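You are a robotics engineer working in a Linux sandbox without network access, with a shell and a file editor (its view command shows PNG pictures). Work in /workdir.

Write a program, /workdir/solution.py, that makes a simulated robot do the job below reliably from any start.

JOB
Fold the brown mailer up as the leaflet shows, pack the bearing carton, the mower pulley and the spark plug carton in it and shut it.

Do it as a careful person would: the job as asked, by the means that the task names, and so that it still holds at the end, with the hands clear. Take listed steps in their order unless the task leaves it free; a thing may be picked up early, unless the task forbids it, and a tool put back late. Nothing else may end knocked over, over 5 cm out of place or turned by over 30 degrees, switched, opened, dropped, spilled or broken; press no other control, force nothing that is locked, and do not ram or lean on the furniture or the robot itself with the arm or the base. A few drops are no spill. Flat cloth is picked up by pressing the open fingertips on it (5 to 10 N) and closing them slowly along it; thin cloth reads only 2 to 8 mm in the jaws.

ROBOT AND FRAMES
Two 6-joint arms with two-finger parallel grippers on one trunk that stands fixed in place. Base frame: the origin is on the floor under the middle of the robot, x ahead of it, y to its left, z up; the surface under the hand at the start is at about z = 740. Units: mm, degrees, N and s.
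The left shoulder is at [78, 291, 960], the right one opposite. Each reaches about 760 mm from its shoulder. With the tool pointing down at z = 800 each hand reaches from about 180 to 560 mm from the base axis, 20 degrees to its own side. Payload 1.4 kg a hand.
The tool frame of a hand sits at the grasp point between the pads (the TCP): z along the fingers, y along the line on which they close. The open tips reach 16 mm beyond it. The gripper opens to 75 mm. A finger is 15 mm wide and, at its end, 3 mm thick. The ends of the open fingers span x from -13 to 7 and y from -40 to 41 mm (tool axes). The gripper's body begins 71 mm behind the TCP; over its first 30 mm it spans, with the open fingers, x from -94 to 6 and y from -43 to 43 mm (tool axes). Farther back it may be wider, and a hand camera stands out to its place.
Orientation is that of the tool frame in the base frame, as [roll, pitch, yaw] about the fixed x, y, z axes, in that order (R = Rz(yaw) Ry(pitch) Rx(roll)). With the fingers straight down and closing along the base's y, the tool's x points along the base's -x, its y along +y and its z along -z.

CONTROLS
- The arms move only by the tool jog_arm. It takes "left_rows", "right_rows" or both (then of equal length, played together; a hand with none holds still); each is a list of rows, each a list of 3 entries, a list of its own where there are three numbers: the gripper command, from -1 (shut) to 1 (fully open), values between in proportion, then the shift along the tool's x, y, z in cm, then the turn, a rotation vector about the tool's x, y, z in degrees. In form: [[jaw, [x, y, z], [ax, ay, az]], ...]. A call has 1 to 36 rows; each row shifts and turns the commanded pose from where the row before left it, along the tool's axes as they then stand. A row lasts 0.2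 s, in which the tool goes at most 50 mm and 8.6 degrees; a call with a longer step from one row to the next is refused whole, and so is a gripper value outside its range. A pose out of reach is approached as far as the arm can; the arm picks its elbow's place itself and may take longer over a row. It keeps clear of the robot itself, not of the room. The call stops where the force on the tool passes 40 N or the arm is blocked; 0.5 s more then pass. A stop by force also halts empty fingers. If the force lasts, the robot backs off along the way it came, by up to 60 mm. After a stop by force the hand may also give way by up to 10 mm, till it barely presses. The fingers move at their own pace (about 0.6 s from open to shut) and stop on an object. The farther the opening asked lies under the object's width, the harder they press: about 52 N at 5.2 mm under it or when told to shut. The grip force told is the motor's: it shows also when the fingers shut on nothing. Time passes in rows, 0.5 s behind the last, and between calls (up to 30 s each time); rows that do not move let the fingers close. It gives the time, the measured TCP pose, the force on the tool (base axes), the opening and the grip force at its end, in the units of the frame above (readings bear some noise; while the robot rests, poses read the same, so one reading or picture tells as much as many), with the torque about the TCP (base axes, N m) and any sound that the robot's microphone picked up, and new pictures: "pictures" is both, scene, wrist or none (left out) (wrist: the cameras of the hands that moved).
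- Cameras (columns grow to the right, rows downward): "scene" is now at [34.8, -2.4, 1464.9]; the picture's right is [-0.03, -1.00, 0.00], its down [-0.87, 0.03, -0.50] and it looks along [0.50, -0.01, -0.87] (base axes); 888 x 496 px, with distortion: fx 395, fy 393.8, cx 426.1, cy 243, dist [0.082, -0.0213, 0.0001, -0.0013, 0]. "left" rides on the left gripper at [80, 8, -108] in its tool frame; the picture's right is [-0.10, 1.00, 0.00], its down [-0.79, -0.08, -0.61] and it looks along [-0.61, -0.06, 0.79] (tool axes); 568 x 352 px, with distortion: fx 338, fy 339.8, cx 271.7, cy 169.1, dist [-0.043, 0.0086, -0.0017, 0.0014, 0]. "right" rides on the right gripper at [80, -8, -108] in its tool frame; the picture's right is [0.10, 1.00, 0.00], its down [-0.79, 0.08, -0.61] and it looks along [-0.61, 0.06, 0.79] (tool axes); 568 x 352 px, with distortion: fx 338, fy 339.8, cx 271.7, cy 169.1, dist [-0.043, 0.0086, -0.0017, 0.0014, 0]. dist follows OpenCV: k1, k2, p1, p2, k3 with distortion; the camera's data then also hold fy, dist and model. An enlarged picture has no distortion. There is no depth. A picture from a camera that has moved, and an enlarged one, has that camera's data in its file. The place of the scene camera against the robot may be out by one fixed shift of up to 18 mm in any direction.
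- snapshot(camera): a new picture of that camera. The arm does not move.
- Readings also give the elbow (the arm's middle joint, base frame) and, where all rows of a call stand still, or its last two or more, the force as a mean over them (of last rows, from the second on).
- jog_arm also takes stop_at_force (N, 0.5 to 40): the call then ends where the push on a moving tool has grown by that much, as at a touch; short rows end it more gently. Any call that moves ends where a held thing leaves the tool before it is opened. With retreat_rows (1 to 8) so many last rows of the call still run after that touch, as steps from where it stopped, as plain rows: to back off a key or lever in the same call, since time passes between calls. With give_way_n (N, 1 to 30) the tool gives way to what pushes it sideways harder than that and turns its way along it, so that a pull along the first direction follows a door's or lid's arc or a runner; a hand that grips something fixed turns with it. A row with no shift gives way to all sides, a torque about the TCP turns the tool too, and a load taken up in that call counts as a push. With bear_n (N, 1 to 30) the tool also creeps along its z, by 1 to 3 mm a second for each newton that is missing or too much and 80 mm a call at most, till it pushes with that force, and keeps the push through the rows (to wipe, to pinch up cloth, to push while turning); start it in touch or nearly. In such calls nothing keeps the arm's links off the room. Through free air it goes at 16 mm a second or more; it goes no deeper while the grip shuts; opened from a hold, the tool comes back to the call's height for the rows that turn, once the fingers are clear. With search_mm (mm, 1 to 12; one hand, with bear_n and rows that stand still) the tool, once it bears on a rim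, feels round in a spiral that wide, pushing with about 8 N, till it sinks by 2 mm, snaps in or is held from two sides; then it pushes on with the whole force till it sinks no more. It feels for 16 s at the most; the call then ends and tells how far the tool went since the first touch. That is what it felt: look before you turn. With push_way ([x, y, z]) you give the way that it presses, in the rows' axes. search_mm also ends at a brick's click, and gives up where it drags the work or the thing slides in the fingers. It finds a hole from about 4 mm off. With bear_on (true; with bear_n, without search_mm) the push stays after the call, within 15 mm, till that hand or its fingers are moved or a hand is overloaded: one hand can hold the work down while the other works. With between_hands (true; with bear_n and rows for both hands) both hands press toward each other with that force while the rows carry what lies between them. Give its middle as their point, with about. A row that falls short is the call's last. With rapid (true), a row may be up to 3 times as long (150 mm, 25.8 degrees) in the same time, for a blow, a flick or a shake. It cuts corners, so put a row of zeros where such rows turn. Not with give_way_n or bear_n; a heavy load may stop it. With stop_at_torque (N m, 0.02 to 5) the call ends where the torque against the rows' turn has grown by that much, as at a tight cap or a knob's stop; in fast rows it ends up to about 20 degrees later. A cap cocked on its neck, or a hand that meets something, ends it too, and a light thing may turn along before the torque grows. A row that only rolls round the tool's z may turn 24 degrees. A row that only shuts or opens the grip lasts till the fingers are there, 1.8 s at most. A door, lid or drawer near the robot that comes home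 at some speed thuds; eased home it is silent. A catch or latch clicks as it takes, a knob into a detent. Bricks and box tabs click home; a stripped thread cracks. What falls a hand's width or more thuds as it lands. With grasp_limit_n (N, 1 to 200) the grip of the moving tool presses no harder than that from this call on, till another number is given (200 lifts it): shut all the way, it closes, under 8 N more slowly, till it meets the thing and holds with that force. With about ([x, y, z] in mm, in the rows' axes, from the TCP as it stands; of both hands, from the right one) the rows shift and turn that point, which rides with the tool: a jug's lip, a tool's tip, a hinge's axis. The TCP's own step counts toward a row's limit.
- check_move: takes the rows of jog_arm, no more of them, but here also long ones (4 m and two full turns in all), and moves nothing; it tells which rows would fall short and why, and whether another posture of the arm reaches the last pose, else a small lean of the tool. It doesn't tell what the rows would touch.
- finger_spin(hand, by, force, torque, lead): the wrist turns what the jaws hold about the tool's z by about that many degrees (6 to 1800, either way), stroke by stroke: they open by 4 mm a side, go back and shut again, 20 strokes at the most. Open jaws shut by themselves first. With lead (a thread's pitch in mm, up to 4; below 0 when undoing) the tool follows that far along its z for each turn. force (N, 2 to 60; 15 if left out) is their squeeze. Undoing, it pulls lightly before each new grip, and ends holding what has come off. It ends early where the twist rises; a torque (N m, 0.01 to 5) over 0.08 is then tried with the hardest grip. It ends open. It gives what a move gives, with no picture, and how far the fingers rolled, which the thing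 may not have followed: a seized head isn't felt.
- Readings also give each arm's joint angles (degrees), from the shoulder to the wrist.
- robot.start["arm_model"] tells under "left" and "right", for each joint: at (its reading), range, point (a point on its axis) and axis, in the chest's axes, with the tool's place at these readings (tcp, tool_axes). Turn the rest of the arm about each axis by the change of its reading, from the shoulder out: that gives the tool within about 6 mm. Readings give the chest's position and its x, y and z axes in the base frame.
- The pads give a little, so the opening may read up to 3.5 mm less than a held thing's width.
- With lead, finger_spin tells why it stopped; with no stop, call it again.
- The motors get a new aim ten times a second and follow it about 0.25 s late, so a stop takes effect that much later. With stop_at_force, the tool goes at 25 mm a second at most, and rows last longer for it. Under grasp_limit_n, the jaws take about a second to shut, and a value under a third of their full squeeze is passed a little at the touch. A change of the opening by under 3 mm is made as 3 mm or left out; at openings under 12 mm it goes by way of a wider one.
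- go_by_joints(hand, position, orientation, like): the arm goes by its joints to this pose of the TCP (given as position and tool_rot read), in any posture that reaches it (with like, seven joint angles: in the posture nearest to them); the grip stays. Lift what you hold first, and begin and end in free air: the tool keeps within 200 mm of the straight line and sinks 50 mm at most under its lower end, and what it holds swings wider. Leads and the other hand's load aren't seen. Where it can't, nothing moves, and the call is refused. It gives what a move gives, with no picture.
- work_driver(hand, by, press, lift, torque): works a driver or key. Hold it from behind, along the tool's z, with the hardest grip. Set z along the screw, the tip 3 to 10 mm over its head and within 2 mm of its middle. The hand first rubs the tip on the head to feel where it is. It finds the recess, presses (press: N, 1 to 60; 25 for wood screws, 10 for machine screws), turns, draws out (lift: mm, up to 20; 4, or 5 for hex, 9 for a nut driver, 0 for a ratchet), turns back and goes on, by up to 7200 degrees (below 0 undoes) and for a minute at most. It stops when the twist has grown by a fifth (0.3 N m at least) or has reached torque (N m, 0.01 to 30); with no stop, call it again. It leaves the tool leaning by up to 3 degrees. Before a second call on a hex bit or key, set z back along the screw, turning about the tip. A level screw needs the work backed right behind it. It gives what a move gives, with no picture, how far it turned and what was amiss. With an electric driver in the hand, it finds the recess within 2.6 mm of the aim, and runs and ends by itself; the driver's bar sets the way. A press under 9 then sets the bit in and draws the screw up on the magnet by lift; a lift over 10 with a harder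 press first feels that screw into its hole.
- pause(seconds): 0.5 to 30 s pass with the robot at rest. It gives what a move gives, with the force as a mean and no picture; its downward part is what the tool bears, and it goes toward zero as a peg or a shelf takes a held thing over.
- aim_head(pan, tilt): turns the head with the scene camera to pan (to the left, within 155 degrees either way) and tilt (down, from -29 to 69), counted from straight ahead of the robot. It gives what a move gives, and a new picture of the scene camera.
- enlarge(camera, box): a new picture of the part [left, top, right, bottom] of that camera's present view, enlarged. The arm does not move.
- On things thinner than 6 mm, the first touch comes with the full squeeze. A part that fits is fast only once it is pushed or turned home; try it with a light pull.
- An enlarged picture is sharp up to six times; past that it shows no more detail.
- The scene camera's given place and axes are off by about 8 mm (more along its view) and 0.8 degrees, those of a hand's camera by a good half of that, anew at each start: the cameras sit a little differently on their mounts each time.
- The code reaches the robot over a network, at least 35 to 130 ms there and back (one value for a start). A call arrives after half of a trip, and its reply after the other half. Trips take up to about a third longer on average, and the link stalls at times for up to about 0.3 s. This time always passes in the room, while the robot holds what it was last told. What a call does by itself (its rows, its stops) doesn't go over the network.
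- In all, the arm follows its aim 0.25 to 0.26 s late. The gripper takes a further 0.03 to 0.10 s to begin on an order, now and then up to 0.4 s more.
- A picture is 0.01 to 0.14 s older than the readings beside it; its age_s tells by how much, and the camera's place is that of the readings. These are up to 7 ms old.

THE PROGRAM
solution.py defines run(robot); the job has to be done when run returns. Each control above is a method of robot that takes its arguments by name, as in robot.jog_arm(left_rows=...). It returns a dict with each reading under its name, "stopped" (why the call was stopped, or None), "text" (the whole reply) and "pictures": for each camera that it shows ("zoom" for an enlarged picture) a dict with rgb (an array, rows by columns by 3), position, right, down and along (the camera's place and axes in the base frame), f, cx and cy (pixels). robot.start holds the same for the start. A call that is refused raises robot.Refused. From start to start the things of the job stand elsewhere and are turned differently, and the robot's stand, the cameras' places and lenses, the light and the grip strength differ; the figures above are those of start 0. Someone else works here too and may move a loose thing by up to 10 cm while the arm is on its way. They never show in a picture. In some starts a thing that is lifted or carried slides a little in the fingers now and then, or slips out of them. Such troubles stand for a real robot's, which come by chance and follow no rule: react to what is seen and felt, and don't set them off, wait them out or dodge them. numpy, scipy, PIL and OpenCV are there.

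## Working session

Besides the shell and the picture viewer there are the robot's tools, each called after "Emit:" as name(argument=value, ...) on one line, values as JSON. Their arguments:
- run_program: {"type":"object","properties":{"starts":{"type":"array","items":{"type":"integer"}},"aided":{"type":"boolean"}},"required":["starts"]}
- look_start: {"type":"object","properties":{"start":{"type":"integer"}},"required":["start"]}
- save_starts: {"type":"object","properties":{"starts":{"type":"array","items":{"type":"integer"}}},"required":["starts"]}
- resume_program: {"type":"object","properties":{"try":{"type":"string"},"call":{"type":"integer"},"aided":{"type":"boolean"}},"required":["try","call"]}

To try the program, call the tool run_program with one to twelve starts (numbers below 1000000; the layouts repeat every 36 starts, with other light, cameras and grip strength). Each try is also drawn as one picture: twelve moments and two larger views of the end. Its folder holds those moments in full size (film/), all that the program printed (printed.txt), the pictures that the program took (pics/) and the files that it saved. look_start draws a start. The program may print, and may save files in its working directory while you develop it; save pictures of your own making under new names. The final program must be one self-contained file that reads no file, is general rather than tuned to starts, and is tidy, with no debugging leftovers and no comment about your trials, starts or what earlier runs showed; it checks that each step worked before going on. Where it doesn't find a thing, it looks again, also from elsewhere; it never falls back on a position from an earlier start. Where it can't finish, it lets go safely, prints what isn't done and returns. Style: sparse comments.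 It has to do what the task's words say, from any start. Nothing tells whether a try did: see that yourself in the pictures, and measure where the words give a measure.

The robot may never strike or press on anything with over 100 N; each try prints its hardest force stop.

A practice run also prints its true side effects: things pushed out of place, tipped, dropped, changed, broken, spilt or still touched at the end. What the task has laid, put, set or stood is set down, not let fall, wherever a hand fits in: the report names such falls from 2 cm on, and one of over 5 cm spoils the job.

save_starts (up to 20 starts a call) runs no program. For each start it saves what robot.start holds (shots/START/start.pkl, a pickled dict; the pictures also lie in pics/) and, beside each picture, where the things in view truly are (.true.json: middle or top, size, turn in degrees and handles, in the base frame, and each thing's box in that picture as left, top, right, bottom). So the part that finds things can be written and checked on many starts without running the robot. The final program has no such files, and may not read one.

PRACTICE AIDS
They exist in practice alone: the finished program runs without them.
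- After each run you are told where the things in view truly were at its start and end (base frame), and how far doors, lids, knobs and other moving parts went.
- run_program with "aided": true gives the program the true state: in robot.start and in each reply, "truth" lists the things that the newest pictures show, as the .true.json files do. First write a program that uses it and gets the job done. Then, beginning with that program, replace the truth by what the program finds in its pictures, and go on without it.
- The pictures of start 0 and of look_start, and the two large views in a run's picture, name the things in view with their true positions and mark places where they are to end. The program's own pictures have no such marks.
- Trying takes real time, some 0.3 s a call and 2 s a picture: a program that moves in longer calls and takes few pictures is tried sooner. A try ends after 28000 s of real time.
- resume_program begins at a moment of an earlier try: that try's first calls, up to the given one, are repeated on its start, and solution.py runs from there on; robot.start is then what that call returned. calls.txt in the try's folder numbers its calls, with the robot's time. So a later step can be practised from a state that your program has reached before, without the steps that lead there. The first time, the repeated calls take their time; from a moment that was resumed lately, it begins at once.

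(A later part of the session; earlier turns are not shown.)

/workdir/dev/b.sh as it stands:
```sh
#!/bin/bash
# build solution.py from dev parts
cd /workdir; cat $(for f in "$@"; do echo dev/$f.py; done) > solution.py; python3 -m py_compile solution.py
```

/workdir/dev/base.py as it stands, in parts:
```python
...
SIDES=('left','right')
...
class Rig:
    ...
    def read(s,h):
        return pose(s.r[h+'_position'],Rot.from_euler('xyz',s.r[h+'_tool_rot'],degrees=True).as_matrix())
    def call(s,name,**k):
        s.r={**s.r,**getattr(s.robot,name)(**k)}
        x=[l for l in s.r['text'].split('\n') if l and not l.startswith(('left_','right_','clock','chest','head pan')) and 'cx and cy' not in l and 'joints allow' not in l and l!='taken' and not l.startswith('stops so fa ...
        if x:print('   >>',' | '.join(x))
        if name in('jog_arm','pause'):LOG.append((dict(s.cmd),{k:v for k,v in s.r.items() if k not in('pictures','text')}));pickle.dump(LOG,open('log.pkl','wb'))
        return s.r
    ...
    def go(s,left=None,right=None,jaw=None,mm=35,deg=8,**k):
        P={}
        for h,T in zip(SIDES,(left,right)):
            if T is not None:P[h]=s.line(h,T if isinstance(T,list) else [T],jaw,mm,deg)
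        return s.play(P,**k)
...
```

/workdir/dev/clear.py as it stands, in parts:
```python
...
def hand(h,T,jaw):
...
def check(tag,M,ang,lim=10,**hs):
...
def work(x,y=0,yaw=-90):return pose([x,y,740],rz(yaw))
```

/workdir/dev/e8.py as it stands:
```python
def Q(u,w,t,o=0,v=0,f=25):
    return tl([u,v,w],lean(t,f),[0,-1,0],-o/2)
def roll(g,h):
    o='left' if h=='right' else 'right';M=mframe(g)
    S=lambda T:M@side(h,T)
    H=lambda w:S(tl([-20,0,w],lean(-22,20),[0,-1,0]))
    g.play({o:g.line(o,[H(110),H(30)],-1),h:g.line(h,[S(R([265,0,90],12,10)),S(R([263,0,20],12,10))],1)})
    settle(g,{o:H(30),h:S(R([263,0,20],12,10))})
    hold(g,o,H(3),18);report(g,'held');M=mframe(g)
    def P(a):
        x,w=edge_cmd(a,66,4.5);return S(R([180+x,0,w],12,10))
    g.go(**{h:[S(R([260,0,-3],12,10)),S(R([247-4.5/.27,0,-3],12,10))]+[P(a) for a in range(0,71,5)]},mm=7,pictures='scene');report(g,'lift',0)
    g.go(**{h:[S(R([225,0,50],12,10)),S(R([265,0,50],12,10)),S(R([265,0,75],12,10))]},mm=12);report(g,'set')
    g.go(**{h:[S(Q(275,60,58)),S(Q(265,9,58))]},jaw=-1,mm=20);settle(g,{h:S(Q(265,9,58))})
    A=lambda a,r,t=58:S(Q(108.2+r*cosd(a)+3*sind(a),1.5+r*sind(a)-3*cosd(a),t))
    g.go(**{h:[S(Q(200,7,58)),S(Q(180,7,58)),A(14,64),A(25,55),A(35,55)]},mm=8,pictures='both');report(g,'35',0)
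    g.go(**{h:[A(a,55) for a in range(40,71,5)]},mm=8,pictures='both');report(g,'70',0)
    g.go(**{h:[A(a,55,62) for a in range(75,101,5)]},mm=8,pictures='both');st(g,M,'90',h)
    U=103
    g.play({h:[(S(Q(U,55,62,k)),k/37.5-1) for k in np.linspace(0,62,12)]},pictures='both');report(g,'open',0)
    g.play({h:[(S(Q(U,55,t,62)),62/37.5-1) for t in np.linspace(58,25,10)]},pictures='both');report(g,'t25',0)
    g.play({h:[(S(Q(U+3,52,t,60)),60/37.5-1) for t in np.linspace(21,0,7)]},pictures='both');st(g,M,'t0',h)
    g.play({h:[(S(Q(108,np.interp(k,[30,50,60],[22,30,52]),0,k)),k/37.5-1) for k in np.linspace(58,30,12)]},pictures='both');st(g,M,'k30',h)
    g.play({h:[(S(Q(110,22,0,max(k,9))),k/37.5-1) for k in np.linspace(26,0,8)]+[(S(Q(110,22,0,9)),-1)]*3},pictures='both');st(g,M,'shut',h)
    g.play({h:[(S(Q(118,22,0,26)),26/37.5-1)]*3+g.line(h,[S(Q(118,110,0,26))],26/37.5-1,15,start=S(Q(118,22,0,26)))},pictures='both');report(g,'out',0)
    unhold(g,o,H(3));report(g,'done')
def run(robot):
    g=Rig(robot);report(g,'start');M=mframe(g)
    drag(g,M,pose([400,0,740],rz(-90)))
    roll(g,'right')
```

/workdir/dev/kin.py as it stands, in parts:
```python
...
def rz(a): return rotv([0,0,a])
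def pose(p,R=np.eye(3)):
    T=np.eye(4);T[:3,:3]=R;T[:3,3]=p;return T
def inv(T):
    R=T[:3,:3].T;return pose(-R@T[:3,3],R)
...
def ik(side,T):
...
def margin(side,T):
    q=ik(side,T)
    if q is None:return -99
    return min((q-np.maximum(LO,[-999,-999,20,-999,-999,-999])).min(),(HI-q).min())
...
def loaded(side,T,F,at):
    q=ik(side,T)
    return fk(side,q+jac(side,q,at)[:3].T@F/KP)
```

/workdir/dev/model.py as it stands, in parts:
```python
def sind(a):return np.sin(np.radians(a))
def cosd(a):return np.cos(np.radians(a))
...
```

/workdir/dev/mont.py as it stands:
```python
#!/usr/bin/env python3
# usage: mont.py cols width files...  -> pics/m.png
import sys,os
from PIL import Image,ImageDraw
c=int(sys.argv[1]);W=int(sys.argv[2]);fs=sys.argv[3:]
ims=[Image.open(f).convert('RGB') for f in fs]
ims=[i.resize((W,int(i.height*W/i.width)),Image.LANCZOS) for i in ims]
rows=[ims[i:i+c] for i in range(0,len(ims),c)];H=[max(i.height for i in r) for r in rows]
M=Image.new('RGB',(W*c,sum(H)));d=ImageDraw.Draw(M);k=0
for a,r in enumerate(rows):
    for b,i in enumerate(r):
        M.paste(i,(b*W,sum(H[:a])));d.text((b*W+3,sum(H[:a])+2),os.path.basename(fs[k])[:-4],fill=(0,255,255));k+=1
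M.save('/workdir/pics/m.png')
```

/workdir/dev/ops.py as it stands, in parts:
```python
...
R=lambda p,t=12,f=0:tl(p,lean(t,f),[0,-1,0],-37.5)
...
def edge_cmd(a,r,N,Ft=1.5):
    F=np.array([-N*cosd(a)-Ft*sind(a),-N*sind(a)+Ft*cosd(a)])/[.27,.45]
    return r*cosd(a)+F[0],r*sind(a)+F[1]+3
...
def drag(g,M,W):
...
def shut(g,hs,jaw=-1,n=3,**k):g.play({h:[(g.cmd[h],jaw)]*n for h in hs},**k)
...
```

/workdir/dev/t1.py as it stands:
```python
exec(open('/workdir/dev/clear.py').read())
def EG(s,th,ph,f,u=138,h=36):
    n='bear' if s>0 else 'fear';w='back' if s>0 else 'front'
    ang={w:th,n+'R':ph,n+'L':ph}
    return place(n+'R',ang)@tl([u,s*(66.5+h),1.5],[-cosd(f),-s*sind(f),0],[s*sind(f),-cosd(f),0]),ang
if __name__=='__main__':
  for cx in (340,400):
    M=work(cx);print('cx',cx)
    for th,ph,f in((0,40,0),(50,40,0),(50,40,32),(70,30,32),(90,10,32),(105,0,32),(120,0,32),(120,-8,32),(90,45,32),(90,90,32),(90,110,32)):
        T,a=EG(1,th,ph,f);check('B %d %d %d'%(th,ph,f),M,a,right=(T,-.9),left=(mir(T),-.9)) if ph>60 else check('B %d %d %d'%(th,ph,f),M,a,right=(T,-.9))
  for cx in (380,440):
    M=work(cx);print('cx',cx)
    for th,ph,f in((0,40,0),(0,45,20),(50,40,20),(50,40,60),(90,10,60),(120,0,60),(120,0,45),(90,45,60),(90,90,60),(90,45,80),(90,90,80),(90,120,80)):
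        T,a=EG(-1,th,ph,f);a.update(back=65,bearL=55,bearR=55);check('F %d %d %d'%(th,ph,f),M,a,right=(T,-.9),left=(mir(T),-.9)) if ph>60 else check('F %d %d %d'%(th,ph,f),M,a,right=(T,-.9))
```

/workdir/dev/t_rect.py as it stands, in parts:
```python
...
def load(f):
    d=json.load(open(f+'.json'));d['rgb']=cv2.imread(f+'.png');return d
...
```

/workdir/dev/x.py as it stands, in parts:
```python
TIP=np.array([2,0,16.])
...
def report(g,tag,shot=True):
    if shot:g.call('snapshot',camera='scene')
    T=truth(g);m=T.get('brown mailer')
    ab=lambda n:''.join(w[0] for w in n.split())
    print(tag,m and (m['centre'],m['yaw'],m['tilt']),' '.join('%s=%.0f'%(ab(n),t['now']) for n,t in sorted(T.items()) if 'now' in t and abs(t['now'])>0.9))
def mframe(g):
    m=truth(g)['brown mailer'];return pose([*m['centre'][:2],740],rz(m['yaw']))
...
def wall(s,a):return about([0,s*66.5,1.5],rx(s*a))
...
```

Emit:
resume_program(try="runs/028_start7", call=92, aided=true)

```text
start 7: the program ran to its end; ended at 376 s after 30 calls; force stops 0; side effects: none; picture: runs/029_start7/film.png
truly, at the start (base frame, mm): brown mailer middle [367.0, -46.0, 741.0], turned -90.0 degrees; bearing carton middle [418.0, 270.0, 748.0], turned 34.0 degrees; brown mailer inside top [371.0, -46.0, 743.0], turned -90.0 degrees; mower pulley middle [452.0, -342.0, 748.0], turned -23.0 degrees; spark plug carton middle [492.0, 403.0, 749.0], turned -170.0 degrees; brown mailer left inner wall middle [368.0, 169.0, 741.0], turned to 0.0 degrees (shut 90.0, open 0.0); brown mailer right front ear middle [268.0, -180.0, 741.0], turned to -0.0 degrees (shut 90.0, open 0.0); brown mailer right outer wall middle [367.0, -188.0, 741.0], turned to 0.0 degrees (shut 90.0, open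 0.0); brown mailer front wall middle [268.0, -45.0, 741.0], turned to 0.0 degrees (shut 90.0, open 0.0); brown mailer left wall top middle [368.0, 133.0, 741.0], turned to 0.0 degrees (shut 90.0, open 0.0); brown mailer right wall top middle [366.0, -225.0, 741.0], turned to 0.0 degrees (shut 90.0, open 0.0); brown mailer left outer wall middle [368.0, 96.0, 741.0], turned to 0.0 degrees (shut 90.0, open 0.0); brown mailer left front ear middle [269.0, 90.0, 741.0], turned to -0.0 degrees (shut 90.0, open 0.0); brown mailer right inner wall middle [366.0, -261.0, 741.0], turned to 0.0 degrees (shut 90.0, open 0.0); brown mailer right back ear middle [465.0, -181.0, 741.0], turned to 0.0 degrees (shut 90.0, open 0.0); brown mailer back wall middle [467.0, -46.0, 741.0], turned to -0.0 degrees (shut 90.0, open 0.0)
truly, at the end (base frame, mm): brown mailer middle [416.0, 11.0, 741.0], turned -101.0 degrees; bearing carton middle [426.0, 308.0, 748.0], turned 41.0 degrees; brown mailer inside top [420.0, 10.0, 743.0], turned -101.0 degrees; mower pulley middle [452.0, -342.0, 748.0], turned -23.0 degrees; spark plug carton middle [492.0, 403.0, 749.0], turned -170.0 degrees; brown mailer front wall middle [336.0, 26.0, 771.0], turned to 62.1 degrees (shut 90.0, open 0.0); brown mailer right front ear middle [333.0, -99.0, 781.0], turned to 51.8 degrees (shut 90.0, open 0.0); brown mailer back wall middle [500.0, -5.0, 770.0], turned to 56.3 degrees (shut 90.0, open 0.0); brown mailer right back ear middle [458.0, -125.0, 780.0], turned to 46.6 degrees (shut 90.0, open 0.0); brown mailer right outer wall middle [389.0, -129.0, 742.0], turned to 0.0 degrees (shut 90.0, open 0.0); brown mailer right wall top middle [382.0, -165.0, 742.0], turned to 3.8 degrees (shut 90.0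, open 0.0); brown mailer left front ear middle [379.0, 145.0, 781.0], turned to 49.4 degrees (shut 90.0, open 0.0); brown mailer left back ear middle [501.0, 117.0, 783.0], turned to 59.4 degrees (shut 90.0, open 0.0); brown mailer right inner wall middle [376.0, -200.0, 744.0], turned to 0.4 degrees (shut 90.0, open 0.0); brown mailer left outer wall middle [443.0, 150.0, 742.0], turned to 0.0 degrees (shut 90.0, open 0.0); brown mailer lid middle [554.0, -16.0, 851.0], turned to -0.6 degrees (shut 90.0, open 0.0)
truly, parts that move: brown mailer left inner wall turns from 90 (shut) to 0 (open) degrees: 0 at the start, 0 to 1.3 on the way, 1.1 at the end; brown mailer right front ear turns from 90 (shut) to 0 (open) degrees: -0 at the start, -12.2 to 110.1 on the way, 51.8 at the end; brown mailer right outer wall turns from 90 (shut) to 0 (open) degrees: 0 at the start, -1.1 to 2.9 on the way, 0 at the end; brown mailer front wall turns from 90 (shut) to 0 (open) degrees: 0 at the start, -2.2 to 122.4 on the way, 62.1 at the end; brown mailer left wall top turns from 90 (shut) to 0 (open) degrees: 0 at the start, -0.2 to 2.2 on the way, 1 at the end; brown mailer right wall top turns from 90 (shut) to 0 (open) degrees: 0 at the start, 0 to 21 on the way, 3.8 at the end; brown mailer left outer wall turns from 90 (shut) to 0 (open) degrees: 0 at the start, -0.7 to 5.4 on the way, 0 at the end; brown mailer left front ear turns from 90 (shut) to 0 (open) degrees: -0 at the start, -0 to 87.4 on the way, 49.4 at the end
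start ([405.0, -4.0, 742.0], -105.0, 0) lbe=60 lfe=51 liw=1 llw=1 lwt=1 rbe=57 rfe=65 rlw=-8
drag err [-18.7   6.1  12.5   0.5]
drag err [-1.7  1.1  7.  -0.5]
dragged ([406.0, -2.0, 741.0], -104.0, 0) bw=56 fw=62 lbe=60 lfe=49 lwt=1 rbe=46 rfe=65
held ([406.0, -2.0, 741.0], -104.0, 0) bw=56 fw=62 lbe=60 lfe=49 lwt=1 rbe=46 rfe=65
lift ([406.0, -2.0, 741.0], -104.0, 0) bw=56 fw=62 lbe=60 lfe=49 lwt=1 rbe=46 rfe=65 riw=16 row=3 rwt=21
set ([406.0, -2.0, 741.0], -104.0, 0) bw=56 fw=62 lbe=60 lfe=49 lwt=1 rbe=46 rfe=65 riw=2 rwt=5
35 ([417.0, 12.0, 741.0], -101.0, 0) bw=56 fw=62 lbe=59 lfe=49 lwt=1 rbe=47 rfe=65 rwt=4
70 ([417.0, 12.0, 741.0], -101.0, 0) bw=56 fw=62 lbe=59 lfe=49 lwt=1 rbe=47 rfe=65 rwt=4
90 tip [101.  -1.  57.] cmd [102.  -0.  56.] F [1.  1.  0.9] w0 ([417.0, 12.0, 741.0], -101.0, 0) bw=56 fw=62 lbe=59 lfe=49 lwt=1 rbe=47 rfe=65 rlw=-8 rwt=4
open ([417.0, 12.0, 741.0], -101.0, 0) bw=56 fw=62 lbe=59 lfe=49 lwt=1 rbe=47 rfe=65 rlw=-8 rwt=4
t25 ([417.0, 12.0, 741.0], -101.0, 0) bw=56 fw=62 lbe=59 lfe=49 lwt=1 rbe=47 rfe=65 rwt=4
t0 tip [76. -0. 53.] cmd [76.  0. 52.] F [ 2.4 -1.  -0.1] w59 ([417.0, 12.0, 741.0], -101.0, 0) bw=56 fw=62 lbe=59 lfe=49 lwt=1 rbe=47 rfe=65 rwt=4
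k30 tip [92.  2. 24.] cmd [93.  0. 22.] F [-2.3  2.2  0.1] w30 ([417.0, 12.0, 741.0], -101.0, 0) bw=56 fw=62 lbe=59 lfe=49 lwt=1 rbe=47 rfe=60 rwt=4
shut tip [107.  -1.  21.] cmd [106.  -0.  22.] F [-1.5  0.3 -0.8] w0 ([417.0, 12.0, 741.0], -101.0, 0) bw=56 fw=62 lbe=59 lfe=49 lwt=1 rbe=47 rfe=54 rwt=4
out ([417.0, 12.0, 741.0], -101.0, 0) bw=56 fw=62 lbe=59 lfe=49 rbe=47 rfe=52 rlw=-8 rwt=4
done ([416.0, 11.0, 741.0], -101.0, 0) bw=56 fw=62 lbe=59 lfe=49 rbe=47 rfe=52 rwt=4
```

```bash
cd /workdir; ls runs/029_start7/pics | grep png | tr '\n' ' '; python3 - <<'E'
import pickle,numpy as np
exec(open('/workdir/dev/kin.py').read())
np.set_printoptions(precision=0,suppress=True,linewidth=200)
L=pickle.load(open('/workdir/runs/029_start7/log.pkl','rb'))
M=pose([406,-2,740],rz(-104));q=np.array([2,-37.5,16,1])
for k,(c,r) in enumerate(L[:16]):
    T=pose(r['right_position'],Rot.from_euler('xyz',r['right_tool_rot'],degrees=True).as_matrix())
    print(k,'%.0f'%r['clock'],(inv(M)@T@q)[:3],(inv(M)@c['right']@q)[:3],M[:3,:3].T@r['right_ft_force'],r['right_grip_width'])
E
```

```text
113_scene.png 114_scene.png 120_scene.png 126_scene.png 127_scene.png 129_scene.png 133_right.png 133_scene.png 134_right.png 134_scene.png 135_right.png 135_scene.png 136_right.png 136_scene.png 137_right.png 137_scene.png 138_right.png 138_scene.png 139_right.png 139_scene.png 140_right.png 140_scene.png 141_right.png 141_scene.png 143_scene.png 0 321 [117.  -3.  15.] [117.  -2.  12.] [-0.  0.  3.] 0.0
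1 322 [116.  -2.  -8.] [117.  -2. -21.] [ 3. -4.  8.] 0.0
2 324 [114.   9. -10.] [111.  22. -21.] [ 6. -6. 10.] 0.0
3 325 [112.  14. -10.] [108.  34. -21.] [ 3. -3.  6.] 0.0
4 327 [113.  13.  47.] [112.  16.  49.] [-0.  1. -0.] 0.0
5 329 [264.  -1.  24.] [263.   0.  20.] [ 0. -0.  2.] 74.8
6 330 [264.  -2.  20.] [262.   1.  17.] [ 2. -2.  1.] 74.8
7 331 [263.   1.  20.] [262.   3.  17.] [-0. -0.  1.] 74.8
8 333 [263.   1.  20.] [263.   0.  20.] [ 2. -0.  0.] 74.8
9 336 [263.   1.  20.] [263.   0.  20.] [-0. -1.  0.] 74.8
10 341 [226.  -3.  49.] [192.   0.  57.] [5. 3. 1.] 75.0
11 344 [266.   0.  70.] [265.   0.  75.] [ 0.  1. -1.] 74.8
12 347 [285.   2. -25.] [285.   0. -23.] [ 1. -0.  2.] 0.0
13 348 [285.   1. -25.] [285.  -2. -21.] [ 1.  2. -5.] 0.0
14 348 [285.   1. -24.] [285.  -3. -19.] [-1. -0. -3.] 0.0
15 352 [175.   0.  -2.] [175.   0.  -1.] [-1.  0. -6.] 0.0
```

View /workdir/runs/029_start7/film.png

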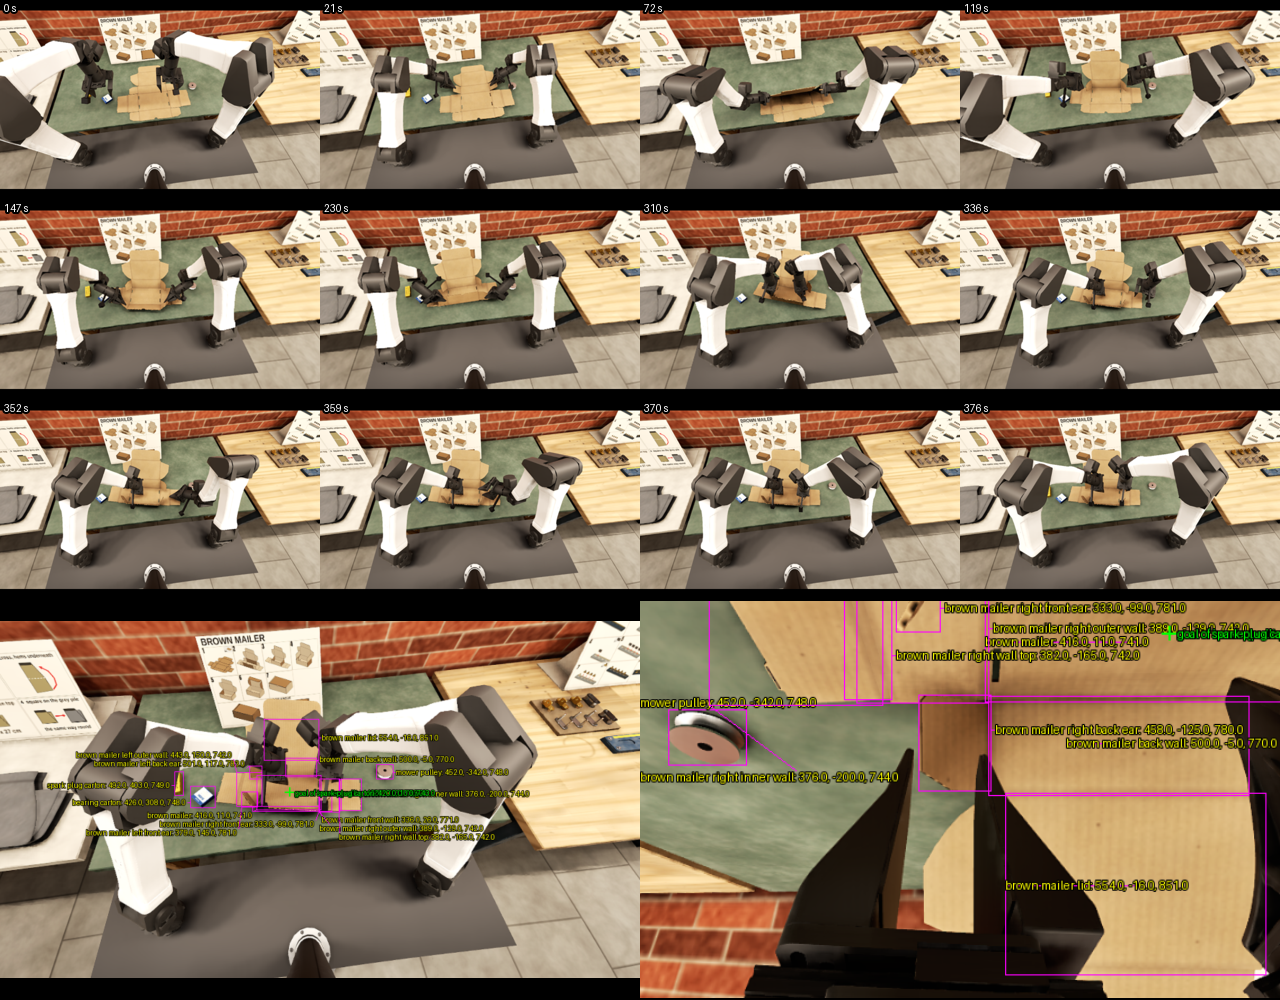

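```bash
cd /workdir/dev
python3 - <<'E'
s=open('e8.py').read()
s=s.replace("""    def P(a):
        x,w=edge_cmd(a,66,4.5);return S(R([180+x,0,w],12,10))
""","""    V=lambda fu,fw:M[:3,:3]@[fu if h=='right' else -fu,0,fw]
    def P(a):
        r=np.interp(a,[0,70,90],[68,66,56]);N=np.interp(a,[0,50,75],[5,5,1]);Ft=np.interp(a,[0,25],[1,4.5])
        return loaded(h,S(R([179+r*cosd(a),0,-1+r*sind(a)],12,10)),V(-N*cosd(a)-Ft*sind(a),-N*sind(a)+Ft*cosd(a)),TIP+[0,-37.5 if h=='right' else 37.5,0])
""")
s=s.replace("S(R([247-4.5/.27,0,-3],12,10))]+[P(a) for a in range(0,71,5)]","loaded(h,S(R([247,0,-2],12,10)),V(-5,0),TIP)]+[P(a) for a in range(0,101,5)]")
s=s.replace("[S(R([225,0,50],12,10)),S(R([265,0,50],12,10)),S(R([265,0,75],12,10))]","[S(R([200,0,50],12,10)),S(R([255,0,45],12,10)),S(R([265,0,90],12,10))]")
s=s.replace("S(Q(265,9,58))","S(Q(265,11,58))").replace("S(Q(200,7,58)),S(Q(180,7,58)),A(14,64),A(25,55),A(35,55)]","S(Q(200,10,58)),A(7,76),A(15,70),A(25,60),A(35,55)]")
s=s.replace("""    A=lambda a,r,t=58:S(Q(108.2+r*cosd(a)+3*sind(a),1.5+r*sind(a)-3*cosd(a),t))""","""    A=lambda a,r,t=58,F=4:loaded(h,S(Q(108.2+r*cosd(a)+3*sind(a),1.5+r*sind(a)-3*cosd(a),t)),V(-F*sind(a),F*cosd(a)),TIP)""")
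s=s.replace("range(75,101,5)","range(75,91,5)").replace("U=103","U=97")
s=s.replace("    drag(g,M,pose([400,0,740],rz(-90)))\n","")
open('e8.py','w').write(s)
E
./b.sh kin model base x ops e8
```

```text
(no output)
```

Emit:
resume_program(try="runs/028_start7", call=92, aided=true)

```text
start 7: the program ran to its end; ended at 369 s after 22 calls; force stops 0; side effects: spares box right inner is still touched; picture: runs/030_start7/film.png
truly, at the start (base frame, mm): brown mailer middle [367.0, -46.0, 741.0], turned -90.0 degrees; bearing carton middle [418.0, 270.0, 748.0], turned 34.0 degrees; brown mailer inside top [371.0, -46.0, 743.0], turned -90.0 degrees; mower pulley middle [452.0, -342.0, 748.0], turned -23.0 degrees; spark plug carton middle [492.0, 403.0, 749.0], turned -170.0 degrees; brown mailer left inner wall middle [368.0, 169.0, 741.0], turned to 0.0 degrees (shut 90.0, open 0.0); brown mailer right front ear middle [268.0, -180.0, 741.0], turned to -0.0 degrees (shut 90.0, open 0.0); brown mailer right outer wall middle [367.0, -188.0, 741.0], turned to 0.0 degrees (shut 90.0, open 0.0); brown mailer front wall middle [268.0, -45.0, 741.0], turned to 0.0 degrees (shut 90.0, open 0.0); brown mailer left wall top middle [368.0, 133.0, 741.0], turned to 0.0 degrees (shut 90.0, open 0.0); brown mailer right wall top middle [366.0, -225.0, 741.0], turned to 0.0 degrees (shut 90.0, open 0.0); brown mailer left outer wall middle [368.0, 96.0, 741.0], turned to 0.0 degrees (shut 90.0, open 0.0); brown mailer left front ear middle [269.0, 90.0, 741.0], turned to -0.0 degrees (shut 90.0, open 0.0); brown mailer right inner wall middle [366.0, -261.0, 741.0], turned to 0.0 degrees (shut 90.0, open 0.0); brown mailer right back ear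 middle [465.0, -181.0, 741.0], turned to 0.0 degrees (shut 90.0, open 0.0); brown mailer back wall middle [467.0, -46.0, 741.0], turned to -0.0 degrees (shut 90.0, open 0.0)
truly, at the end (base frame, mm): brown mailer middle [412.0, 6.0, 741.0], turned -103.0 degrees; bearing carton middle [426.0, 308.0, 748.0], turned 41.0 degrees; brown mailer inside top [416.0, 5.0, 743.0], turned -103.0 degrees; mower pulley middle [452.0, -342.0, 748.0], turned -23.0 degrees; spark plug carton middle [492.0, 403.0, 749.0], turned -170.0 degrees; brown mailer right inner wall middle [386.0, -102.0, 835.0], turned to 57.1 degrees (shut 90.0, open 0.0); brown mailer right wall top middle [381.0, -124.0, 807.0], turned to 7.7 degrees (shut 90.0, open 0.0); brown mailer right outer wall middle [384.0, -111.0, 773.0], turned to 68.8 degrees (shut 90.0, open 0.0); brown mailer right front ear middle [330.0, -86.0, 785.0], turned to 83.9 degrees (shut 90.0, open 0.0); brown mailer front wall middle [330.0, 25.0, 770.0], turned to 58.0 degrees (shut 90.0, open 0.0); brown mailer right back ear middle [447.0, -114.0, 785.0], turned to 83.0 degrees (shut 90.0, open 0.0); brown mailer back wall middle [496.0, -14.0, 768.0], turned to 53.2 degrees (shut 90.0, open 0.0); brown mailer left front ear middle [378.0, 141.0, 781.0], turned to 50.3 degrees (shut 90.0, open 0.0); brown mailer left back ear middle [503.0, 108.0, 783.0], turned to 59.4 degrees (shut 90.0, open 0.0); brown mailer left outer wall middle [445.0, 144.0, 742.0], turned to 0.0 degrees (shut 90.0, open 0.0); brown mailer lid middle [554.0, -28.0, 847.0], turned to -0.4 degrees (shut 90.0, open 0.0)
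truly, parts that move: brown mailer left inner wall turns from 90 (shut) to 0 (open) degrees: 0 at the start, 0 to 1.3 on the way, 1.1 at the end; brown mailer right front ear turns from 90 (shut) to 0 (open) degrees: -0 at the start, -12.2 to 152.5 on the way, 83.9 at the end; brown mailer right outer wall turns from 90 (shut) to 0 (open) degrees: 0 at the start, -1.1 to 112.6 on the way, 68.8 at the end; brown mailer front wall turns from 90 (shut) to 0 (open) degrees: 0 at the start, -2.2 to 122.4 on the way, 58 at the end; brown mailer left wall top turns from 90 (shut) to 0 (open) degrees: 0 at the start, -0.2 to 2.2 on the way, 1 at the end; brown mailer right wall top turns from 90 (shut) to 0 (open) degrees: 0 at the start, 0 to 19.6 on the way, 7.7 at the end; brown mailer left outer wall turns from 90 (shut) to 0 (open) degrees: 0 at the start, -0.7 to 5.4 on the way, 0 at the end; brown mailer left front ear turns from 90 (shut) to 0 (open) degrees: -0 at the start, -0 to 87.4 on the way, 50.3 at the end
start ([405.0, -4.0, 742.0], -105.0, 0) lbe=60 lfe=51 liw=1 llw=1 lwt=1 rbe=57 rfe=65 rlw=-8
held ([405.0, -4.0, 741.0], -105.0, 0) bw=60 fw=62 lbe=60 lfe=51 lwt=1 rbe=57 rfe=65
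lift ([405.0, -4.0, 741.0], -105.0, 0) bw=60 fw=62 lbe=60 lfe=51 rbe=57 rfe=65 riw=109 rlw=-8 rwt=14
set ([405.0, -4.0, 741.0], -105.0, 0) bw=60 fw=62 lbe=60 lfe=50 lwt=1 rbe=57 rfe=65 riw=54 rwt=6
35 ([411.0, 5.0, 741.0], -104.0, 0) bw=60 fw=62 lbe=59 lfe=50 lwt=1 rbe=57 rfe=65 riw=55 row=22 rwt=8
70 ([412.0, 6.0, 741.0], -103.0, 0) bw=57 fw=62 lbe=59 lfe=50 lwt=1 rbe=78 rfe=79 riw=54 rlw=-8 row=70 rwt=7
90 tip [105.   7.  70.] cmd [103.  -3.  65.] F [ 3.  -0.   1.2] w0 ([412.0, 6.0, 741.0], -103.0, 0) bw=57 fw=62 lbe=59 lfe=50 lwt=1 rbe=86 rfe=87 riw=53 rlw=-8 row=84 rwt=6
open ([412.0, 6.0, 741.0], -103.0, 0) bw=58 fw=62 lbe=59 lfe=50 lwt=1 rbe=86 rfe=86 riw=55 rlw=-8 row=84 rwt=7
t25 ([412.0, 6.0, 741.0], -103.0, 0) bw=59 fw=63 lbe=59 lfe=50 rbe=102 rfe=102 riw=67 rlw=-8 row=96 rwt=6
t0 tip [69.  5. 81.] cmd [70. -0. 52.] F [ 6.4 -4.6 13.5] w62 ([412.0, 6.0, 741.0], -103.0, 0) bw=61 fw=64 lbe=59 lfe=50 rbe=112 rfe=112 riw=69 rlw=-8 row=100 rwt=5
k30 tip [64. 10. 74.] cmd [93. -0. 22.] F [ 3.6 -8.5 24.5] w32 ([412.0, 6.0, 741.0], -103.0, 0) bw=62 fw=65 lbe=59 lfe=50 rbe=118 rfe=118 riw=72 rlw=-8 row=102 rwt=6
shut tip [62. 23. 71.] cmd [106.  -0.  22.] F [ 0.9 -5.8 20.1] w0 ([412.0, 6.0, 741.0], -103.0, 0) bw=58 fw=59 lbe=59 lfe=50 rbe=151 rfe=152 riw=66 rlw=-8 row=113 rwt=20
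out ([412.0, 6.0, 741.0], -103.0, 0) bw=53 fw=58 lbe=59 lfe=50 lwt=1 rbe=83 rfe=84 riw=57 row=69 rwt=8
done ([412.0, 6.0, 741.0], -103.0, 0) bw=53 fw=58 lbe=59 lfe=50 rbe=83 rfe=84 riw=57 row=69 rwt=8
```

```bash
cd /workdir
ls runs/030_start7/pics | grep right.png | tr '\n' ' '; cd runs/030_start7/pics; python3 /workdir/dev/mont.py 3 1380 $(ls *right.png | sed -n '3,8p')
```

```text
125_right.png 126_right.png 127_right.png 128_right.png 129_right.png 130_right.png 131_right.png 132_right.png 133_right.png 
```

View /workdir/pics/m.png

```text
read_image /workdir/pics/m.png failed: ret.returncode=1, ret.stderr=b'convert: the picture is 4140x1710 pixels; each side may be at most 4096\n'
```

```bash
cd /workdir/runs/030_start7/pics; python3 /workdir/dev/mont.py 3 460 $(ls *right.png | sed -n '3,8p')
```

```text
(no output)
```

View /workdir/pics/m.png

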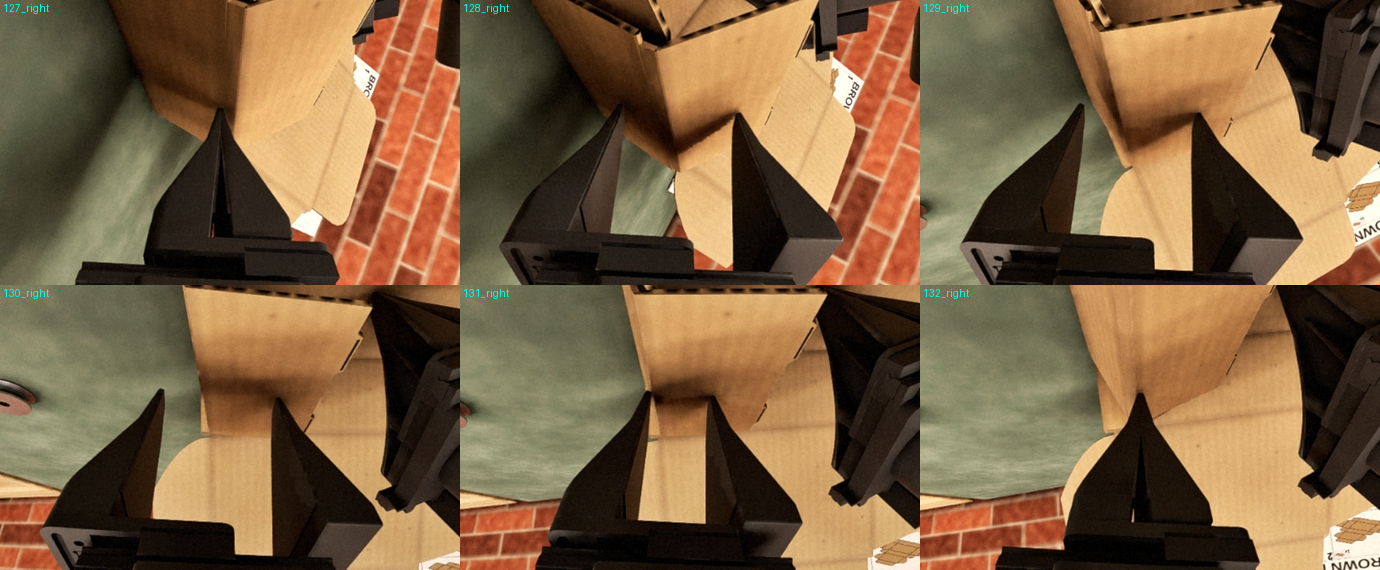

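```bash
cd /workdir/dev
cat > t2.py <<'E'
exec(open('/workdir/dev/t1.py').read().split("if __name")[0])
np.set_printoptions(precision=0,suppress=True,linewidth=200)
for cx in (350,410):
  M=work(cx);print(cx)
  for th,ph,f in((125,-8,30),(140,-15,30),(155,-20,30),(170,-22,30),(178,-22,30),(178,-30,30),(178,-20,40)):
    T,a=EG(1,th,ph,f);check('B %d %d %d %s'%(th,ph,f,ik('right',M@T)[3:]),M,a,right=(T,-.9))
best=[]
for th in (140,155,170):
  best=[]
  for x in (400,430,460):
   for y in (-60,0,60):
    for yaw in range(-130,-49,10):
     for f in (30,40,50,60,70):
      for ph in (0,-10,-20,-30):
        T,a=EG(-1,th,ph,f);best.append((round(margin('right',work(x,y,yaw)@T)),x,y,yaw,f,ph))
  print(th,sorted(best)[-4:],max(b for b in best if b[3]==-90 and b[2]==0))
E
python3 t2.py | sed 's/f[+-]\/[bf]ear[LR] -*[0-9]*,* *//g'; grep -n pause ../runs/028_start7/calls.txt
```

```text
350
B 125 -8 30 [-22.  34. -96.] R m22 f+/wingR 7, f-/wingR 9, body/wingR 7
B 140 -15 30 [ -34.   37. -107.] R m11 f+/wingR 6, body/wingR 9
B 155 -20 30 [ -57.   41. -115.] R m3 f+/wingR 8, body/wingR 10
B 170 -22 30 [ -90.   45. -118.] R m-2 f+/wingR 9, body/table 10, wrist/CHEST 2
B 178 -22 30 [-108.   46. -120.] R m-20 f+/table 8, f+/wingR 9, body/table -13, wrist/CHEST 0
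B 178 -30 30 [ -94.   53. -127.] R m-9 body/table -3, wrist/CHEST 0
B 178 -20 40 [-127.   62. -111.] R m-39 f+/table 1, f+/wingR -1, body/table -23, body/wingR -0, wrist/table 10, wrist/CHEST 0
410
B 125 -8 30 [-11.  33. -97.] R m21 f+/wingR 7, f-/wingR 9, body/wingR 7
B 140 -15 30 [ -23.   36. -109.] R m9 f+/wingR 6, body/wingR 9
B 155 -20 30 [ -43.   40. -117.] R m1 f+/wingR 8, body/wingR 10
B 170 -22 30 [ -71.   43. -120.] R m-2 f+/wingR 9, body/table 10
B 178 -22 30 [ -88.   44. -122.] R m-4 f+/table 8, f+/wingR 9, body/table -13
B 178 -30 30 [ -74.   50. -129.] R m-11 body/table -3
B 178 -20 40 [-107.   58. -112.] R m-19 f+/table 1, f+/wingR -1, body/table -23, body/wingR -0, wrist/table 10, wrist/CHEST 21
140 [(20, 430, -60, -100, 30, 0), (21, 400, -60, -100, 40, 0), (23, 400, -60, -90, 30, -10), (25, 400, -60, -100, 30, 0)] (16, 400, 0, -90, 30, 0)
155 [(21, 400, 0, -100, 30, 0), (21, 430, -60, -110, 30, 0), (22, 400, -60, -110, 40, 0), (23, 400, -60, -110, 30, 0)] (12, 430, 0, -90, 30, -10)
170 [(14, 430, -60, -130, 60, 0), (16, 430, -60, -120, 40, 0), (17, 400, -60, -130, 60, 0), (20, 400, -60, -120, 40, 0)] (1, 400, 0, -90, 30, -10)
27:27 71.8 s pause
34:34 112.6 s pause
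70:70 199.0 s pause
71:71 229.5 s pause
72:72 260.2 s pause
84:84 309.6 s pause
```

```bash
cd /workdir/dev; cat > t2.py <<'E'
exec(open('/workdir/dev/t1.py').read().split("if __name")[0])
np.set_printoptions(precision=0,suppress=True,linewidth=200)
P0=hand('right',np.eye(4),-.9);X=np.vstack([P0[k] for k in('body','cam','motor')])
def sc(s,M,th,ph,f,h):
    T=M@EG(s,th,ph,f,138,h)[0];c=(X@T[2,:3]+T[2,3]).min()-740
    return min(margin('right',T),c),round(margin('right',T)),round(c)
for s,cx in((1,360),(1,410),(-1,420)):
  for th in (90,110,125,140,150,160,175):
    o=[]
    for f in (20,30,40,50,60):
        b=max((sc(s,work(cx),th,ph,f,42),ph) for ph in range(-40,6 if th>90 else 20,5) if ph<=0 or th<=90);o.append('f%d:ph%d m%d c%d'%(f,b[1],b[0][1],b[0][2]))
    print(s,cx,th,' | '.join(o))
E
python3 t2.py
cat > e9.py <<'E'
def run(robot):
    g=Rig(robot);report(g,'start');M=mframe(g)
    for k in range(3):
        shut(g,SIDES,1)
        g.go(**{h:g.cmd[h]@pose([0,0,-70]) for h in SIDES},mm=15) if k==0 else g.call('pause',seconds=20)
        report(g,'free')
E
./b.sh kin model base x ops e9
```

```text
1 360 90 f20:ph15 m24 c-8 | f30:ph5 m29 c18 | f40:ph15 m44 c44 | f50:ph15 m54 c71 | f60:ph15 m60 c97
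1 360 110 f20:ph-10 m5 c1 | f30:ph-5 m27 c20 | f40:ph0 m39 c40 | f50:ph0 m39 c65 | f60:ph-5 m43 c94
1 360 125 f20:ph-10 m5 c8 | f30:ph-5 m27 c21 | f40:ph-5 m28 c43 | f50:ph-10 m29 c70 | f60:ph-15 m32 c81
1 360 140 f20:ph-10 m5 c15 | f30:ph-5 m21 c20 | f40:ph-15 m20 c48 | f50:ph-20 m21 c59 | f60:ph-25 m21 c68
1 360 150 f20:ph-10 m5 c14 | f30:ph-10 m17 c20 | f40:ph-15 m15 c33 | f50:ph-25 m15 c51 | f60:ph-30 m16 c46
1 360 160 f20:ph-10 m5 c1 | f30:ph-15 m7 c14 | f40:ph-25 m7 c35 | f50:ph-30 m9 c29 | f60:ph-35 m8 c18
1 360 175 f20:ph-15 m-5 c-7 | f30:ph-25 m-6 c0 | f40:ph-40 m-7 c5 | f50:ph-40 m-15 c-10 | f60:ph-40 m-24 c-24
1 410 90 f20:ph15 m24 c-8 | f30:ph5 m29 c18 | f40:ph15 m43 c44 | f50:ph15 m53 c71 | f60:ph15 m61 c97
1 410 110 f20:ph-10 m4 c1 | f30:ph-5 m26 c20 | f40:ph0 m40 c40 | f50:ph0 m43 c65 | f60:ph0 m46 c89
1 410 125 f20:ph-10 m5 c8 | f30:ph-5 m26 c21 | f40:ph0 m36 c34 | f50:ph-5 m36 c65 | f60:ph-5 m39 c72
1 410 140 f20:ph-10 m5 c15 | f30:ph-5 m25 c20 | f40:ph-5 m28 c34 | f50:ph-10 m28 c46 | f60:ph-15 m29 c56
1 410 150 f20:ph-5 m16 c5 | f30:ph-10 m16 c20 | f40:ph-10 m20 c25 | f50:ph-15 m22 c36 | f60:ph-20 m22 c44
1 410 160 f20:ph-10 m4 c1 | f30:ph-15 m8 c14 | f40:ph-20 m10 c26 | f50:ph-25 m11 c26 | f60:ph-30 m11 c17
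1 410 175 f20:ph-15 m-6 c-7 | f30:ph-25 m-6 c0 | f40:ph-30 m-3 c-5 | f50:ph-40 m-5 c-10 | f60:ph-40 m-12 c-24
-1 420 90 f20:ph15 m25 c-18 | f30:ph15 m32 c2 | f40:ph5 m38 c24 | f50:ph15 m44 c46 | f60:ph15 m38 c68
-1 420 110 f20:ph-20 m-13 c-14 | f30:ph-15 m4 c1 | f40:ph-10 m14 c17 | f50:ph0 m26 c28 | f60:ph0 m22 c49
-1 420 125 f20:ph-20 m-13 c-10 | f30:ph-15 m4 c0 | f40:ph-10 m14 c10 | f50:ph-5 m20 c20 | f60:ph0 m18 c30
-1 420 140 f20:ph-20 m-14 c-5 | f30:ph-15 m3 c-1 | f40:ph-15 m5 c14 | f50:ph-10 m13 c18 | f60:ph-15 m6 c42
-1 420 150 f20:ph-15 m-4 c-13 | f30:ph-15 m3 c-1 | f40:ph-15 m5 c11 | f50:ph-15 m5 c22 | f60:ph-20 m-2 c44
-1 420 160 f20:ph-15 m-5 c-11 | f30:ph-15 m2 c-2 | f40:ph-15 m2 c7 | f50:ph-20 m-5 c26 | f60:ph-30 m-12 c38
-1 420 175 f20:ph-15 m-6 c-7 | f30:ph-20 m-7 c2 | f40:ph-25 m-9 c9 | f50:ph-35 m-18 c22 | f60:ph-40 m-41 c19
```

Emit:
resume_program(try="runs/028_start7", call=72, aided=true)

```text
start 7: the program ran to its end; ended at 308 s after 10 calls; force stops 0; side effects: none; picture: runs/031_start7/film.png
truly, at the start (base frame, mm): brown mailer middle [367.0, -46.0, 741.0], turned -90.0 degrees; bearing carton middle [418.0, 270.0, 748.0], turned 34.0 degrees; brown mailer inside top [371.0, -46.0, 743.0], turned -90.0 degrees; mower pulley middle [452.0, -342.0, 748.0], turned -23.0 degrees; spark plug carton middle [492.0, 403.0, 749.0], turned -170.0 degrees; brown mailer left inner wall middle [368.0, 169.0, 741.0], turned to 0.0 degrees (shut 90.0, open 0.0); brown mailer right front ear middle [268.0, -180.0, 741.0], turned to -0.0 degrees (shut 90.0, open 0.0); brown mailer right outer wall middle [367.0, -188.0, 741.0], turned to 0.0 degrees (shut 90.0, open 0.0); brown mailer front wall middle [268.0, -45.0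, 741.0], turned to 0.0 degrees (shut 90.0, open 0.0); brown mailer left wall top middle [368.0, 133.0, 741.0], turned to 0.0 degrees (shut 90.0, open 0.0); brown mailer right wall top middle [366.0, -225.0, 741.0], turned to 0.0 degrees (shut 90.0, open 0.0); brown mailer left outer wall middle [368.0, 96.0, 741.0], turned to 0.0 degrees (shut 90.0, open 0.0); brown mailer left front ear middle [269.0, 90.0, 741.0], turned to -0.0 degrees (shut 90.0, open 0.0); brown mailer right inner wall middle [366.0, -261.0, 741.0], turned to 0.0 degrees (shut 90.0, open 0.0); brown mailer right back ear middle [465.0, -181.0, 741.0], turned to 0.0 degrees (shut 90.0, open 0.0); brown mailer back wall middle [467.0, -46.0, 741.0], turned to -0.0 degrees (shut 90.0, open 0.0)
truly, at the end (base frame, mm): brown mailer middle [432.0, 25.0, 741.0], turned -91.0 degrees; bearing carton middle [427.0, 310.0, 748.0], turned 42.0 degrees; brown mailer inside top [436.0, 24.0, 743.0], turned -91.0 degrees; spark plug carton middle [492.0, 403.0, 749.0], turned -170.0 degrees; brown mailer left front ear middle [366.0, 159.0, 775.0], turned to 17.9 degrees (shut 90.0, open 0.0); brown mailer left wall top middle [434.0, 203.0, 742.0], turned to -0.0 degrees (shut 90.0, open 0.0); brown mailer left outer wall middle [434.0, 166.0, 742.0], turned to 0.0 degrees (shut 90.0, open 0.0); brown mailer right front ear middle [353.0, -109.0, 772.0], turned to -2.4 degrees (shut 90.0, open 0.0); brown mailer left inner wall middle [435.0, 240.0, 742.0], turned to 0.0 degrees (shut 90.0, open 0.0); brown mailer left back ear middle [494.0, 144.0, 782.0], turned to 59.5 degrees (shut 90.0, open 0.0); brown mailer right inner wall middle [429.0, -191.0, 742.0], turned to 0.2 degrees (shut 90.0, open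 0.0); brown mailer right wall top middle [430.0, -154.0, 742.0], turned to 0.3 degrees (shut 90.0, open 0.0); brown mailer right outer wall middle [430.0, -117.0, 742.0], turned to 0.0 degrees (shut 90.0, open 0.0); brown mailer right back ear middle [492.0, -97.0, 782.0], turned to 57.3 degrees (shut 90.0, open 0.0); brown mailer left lid wing middle [569.0, 145.0, 856.0], turned to 1.2 degrees (shut 90.0, open 0.0); brown mailer front wall middle [355.0, 25.0, 773.0], turned to 72.3 degrees (shut 90.0, open 0.0)
truly, parts that move: brown mailer left inner wall turns from 90 (shut) to 0 (open) degrees: 0 at the start, 0 to 0.9 on the way, 0 at the end; brown mailer right front ear turns from 90 (shut) to 0 (open) degrees: -0 at the start, -12.2 to 51.8 on the way, -2.4 at the end; brown mailer right outer wall turns from 90 (shut) to 0 (open) degrees: 0 at the start, -1.1 to 2.4 on the way, 0 at the end; brown mailer front wall turns from 90 (shut) to 0 (open) degrees: 0 at the start, -2.2 to 122.4 on the way, 72.3 at the end; brown mailer left wall top turns from 90 (shut) to 0 (open) degrees: 0 at the start, -0.2 to 2.2 on the way, -0 at the end; brown mailer right wall top turns from 90 (shut) to 0 (open) degrees: 0 at the start, 0 to 0.5 on the way, 0.3 at the end; brown mailer left outer wall turns from 90 (shut) to 0 (open) degrees: 0 at the start, -0.7 to 3.2 on the way, 0 at the end; brown mailer left front ear turns from 90 (shut) to 0 (open) degrees: -0 at the start, -0 to 67 on the way, 17.9 at the end
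start ([423.0, 23.0, 751.0], -89.0, 3) fw=122 lbe=60 lwt=2 rbe=57 rfe=-12
free ([432.0, 25.0, 741.0], -91.0, 0) lbe=60 lfe=18 llw=1 rbe=57 rfe=-2
free ([432.0, 25.0, 741.0], -91.0, 0) lbe=60 lfe=18 llw=1 rbe=57 rfe=-2
free ([432.0, 25.0, 741.0], -91.0, 0) lbe=60 lfe=18 llw=1 rbe=57 rfe=-2
```

```bash
cd /workdir/dev
sed -i 's/for s,cx in((1,360),(1,410),(-1,420)):/for s,cx in((-1,330),(-1,360),(-1,390)):/; s/(90,110,125,140,150,160,175)/(125,140,150,158)/; s/(20,30,40,50,60)/(45,55,65,75,85)/' t2.py; python3 t2.py
```

```text
-1 330 125 f45:ph-10 m13 c19 | f55:ph0 m24 c21 | f65:ph0 m21 c39 | f75:ph0 m17 c56 | f85:ph0 m14 c72
-1 330 140 f45:ph-10 m13 c10 | f55:ph-5 m19 c14 | f65:ph-5 m17 c27 | f75:ph-5 m11 c40 | f85:ph-10 m5 c53
-1 330 150 f45:ph-15 m6 c17 | f55:ph-10 m13 c15 | f65:ph-10 m7 c25 | f75:ph-15 m1 c37 | f85:ph-25 m-6 c42
-1 330 158 f45:ph-15 m6 c12 | f55:ph-15 m7 c20 | f65:ph-20 m1 c28 | f75:ph-25 m-6 c30 | f85:ph-35 m-16 c32
-1 360 125 f45:ph-10 m13 c19 | f55:ph0 m24 c21 | f65:ph0 m21 c39 | f75:ph0 m18 c56 | f85:ph0 m15 c72
-1 360 140 f45:ph-10 m13 c10 | f55:ph-5 m17 c14 | f65:ph-10 m11 c38 | f75:ph-10 m6 c50 | f85:ph-15 m0 c56
-1 360 150 f45:ph-15 m6 c17 | f55:ph-10 m9 c15 | f65:ph-15 m4 c37 | f75:ph-20 m-4 c42 | f85:ph-30 m-13 c46
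-1 360 158 f45:ph-15 m6 c12 | f55:ph-15 m3 c20 | f65:ph-20 m-4 c28 | f75:ph-30 m-12 c35 | f85:ph-40 m-24 c29
-1 390 125 f45:ph-10 m13 c19 | f55:ph0 m25 c21 | f65:ph0 m21 c39 | f75:ph0 m17 c56 | f85:ph0 m11 c72
-1 390 140 f45:ph-10 m13 c10 | f55:ph-10 m13 c25 | f65:ph-10 m8 c38 | f75:ph-15 m2 c58 | f85:ph-20 m-6 c60
-1 390 150 f45:ph-15 m6 c17 | f55:ph-15 m6 c28 | f65:ph-20 m0 c44 | f75:ph-25 m-10 c47 | f85:ph-35 m-21 c51
-1 390 158 f45:ph-15 m6 c12 | f55:ph-20 m-1 c29 | f65:ph-25 m-10 c34 | f75:ph-35 m-20 c41 | f85:ph-40 m-37 c29
```

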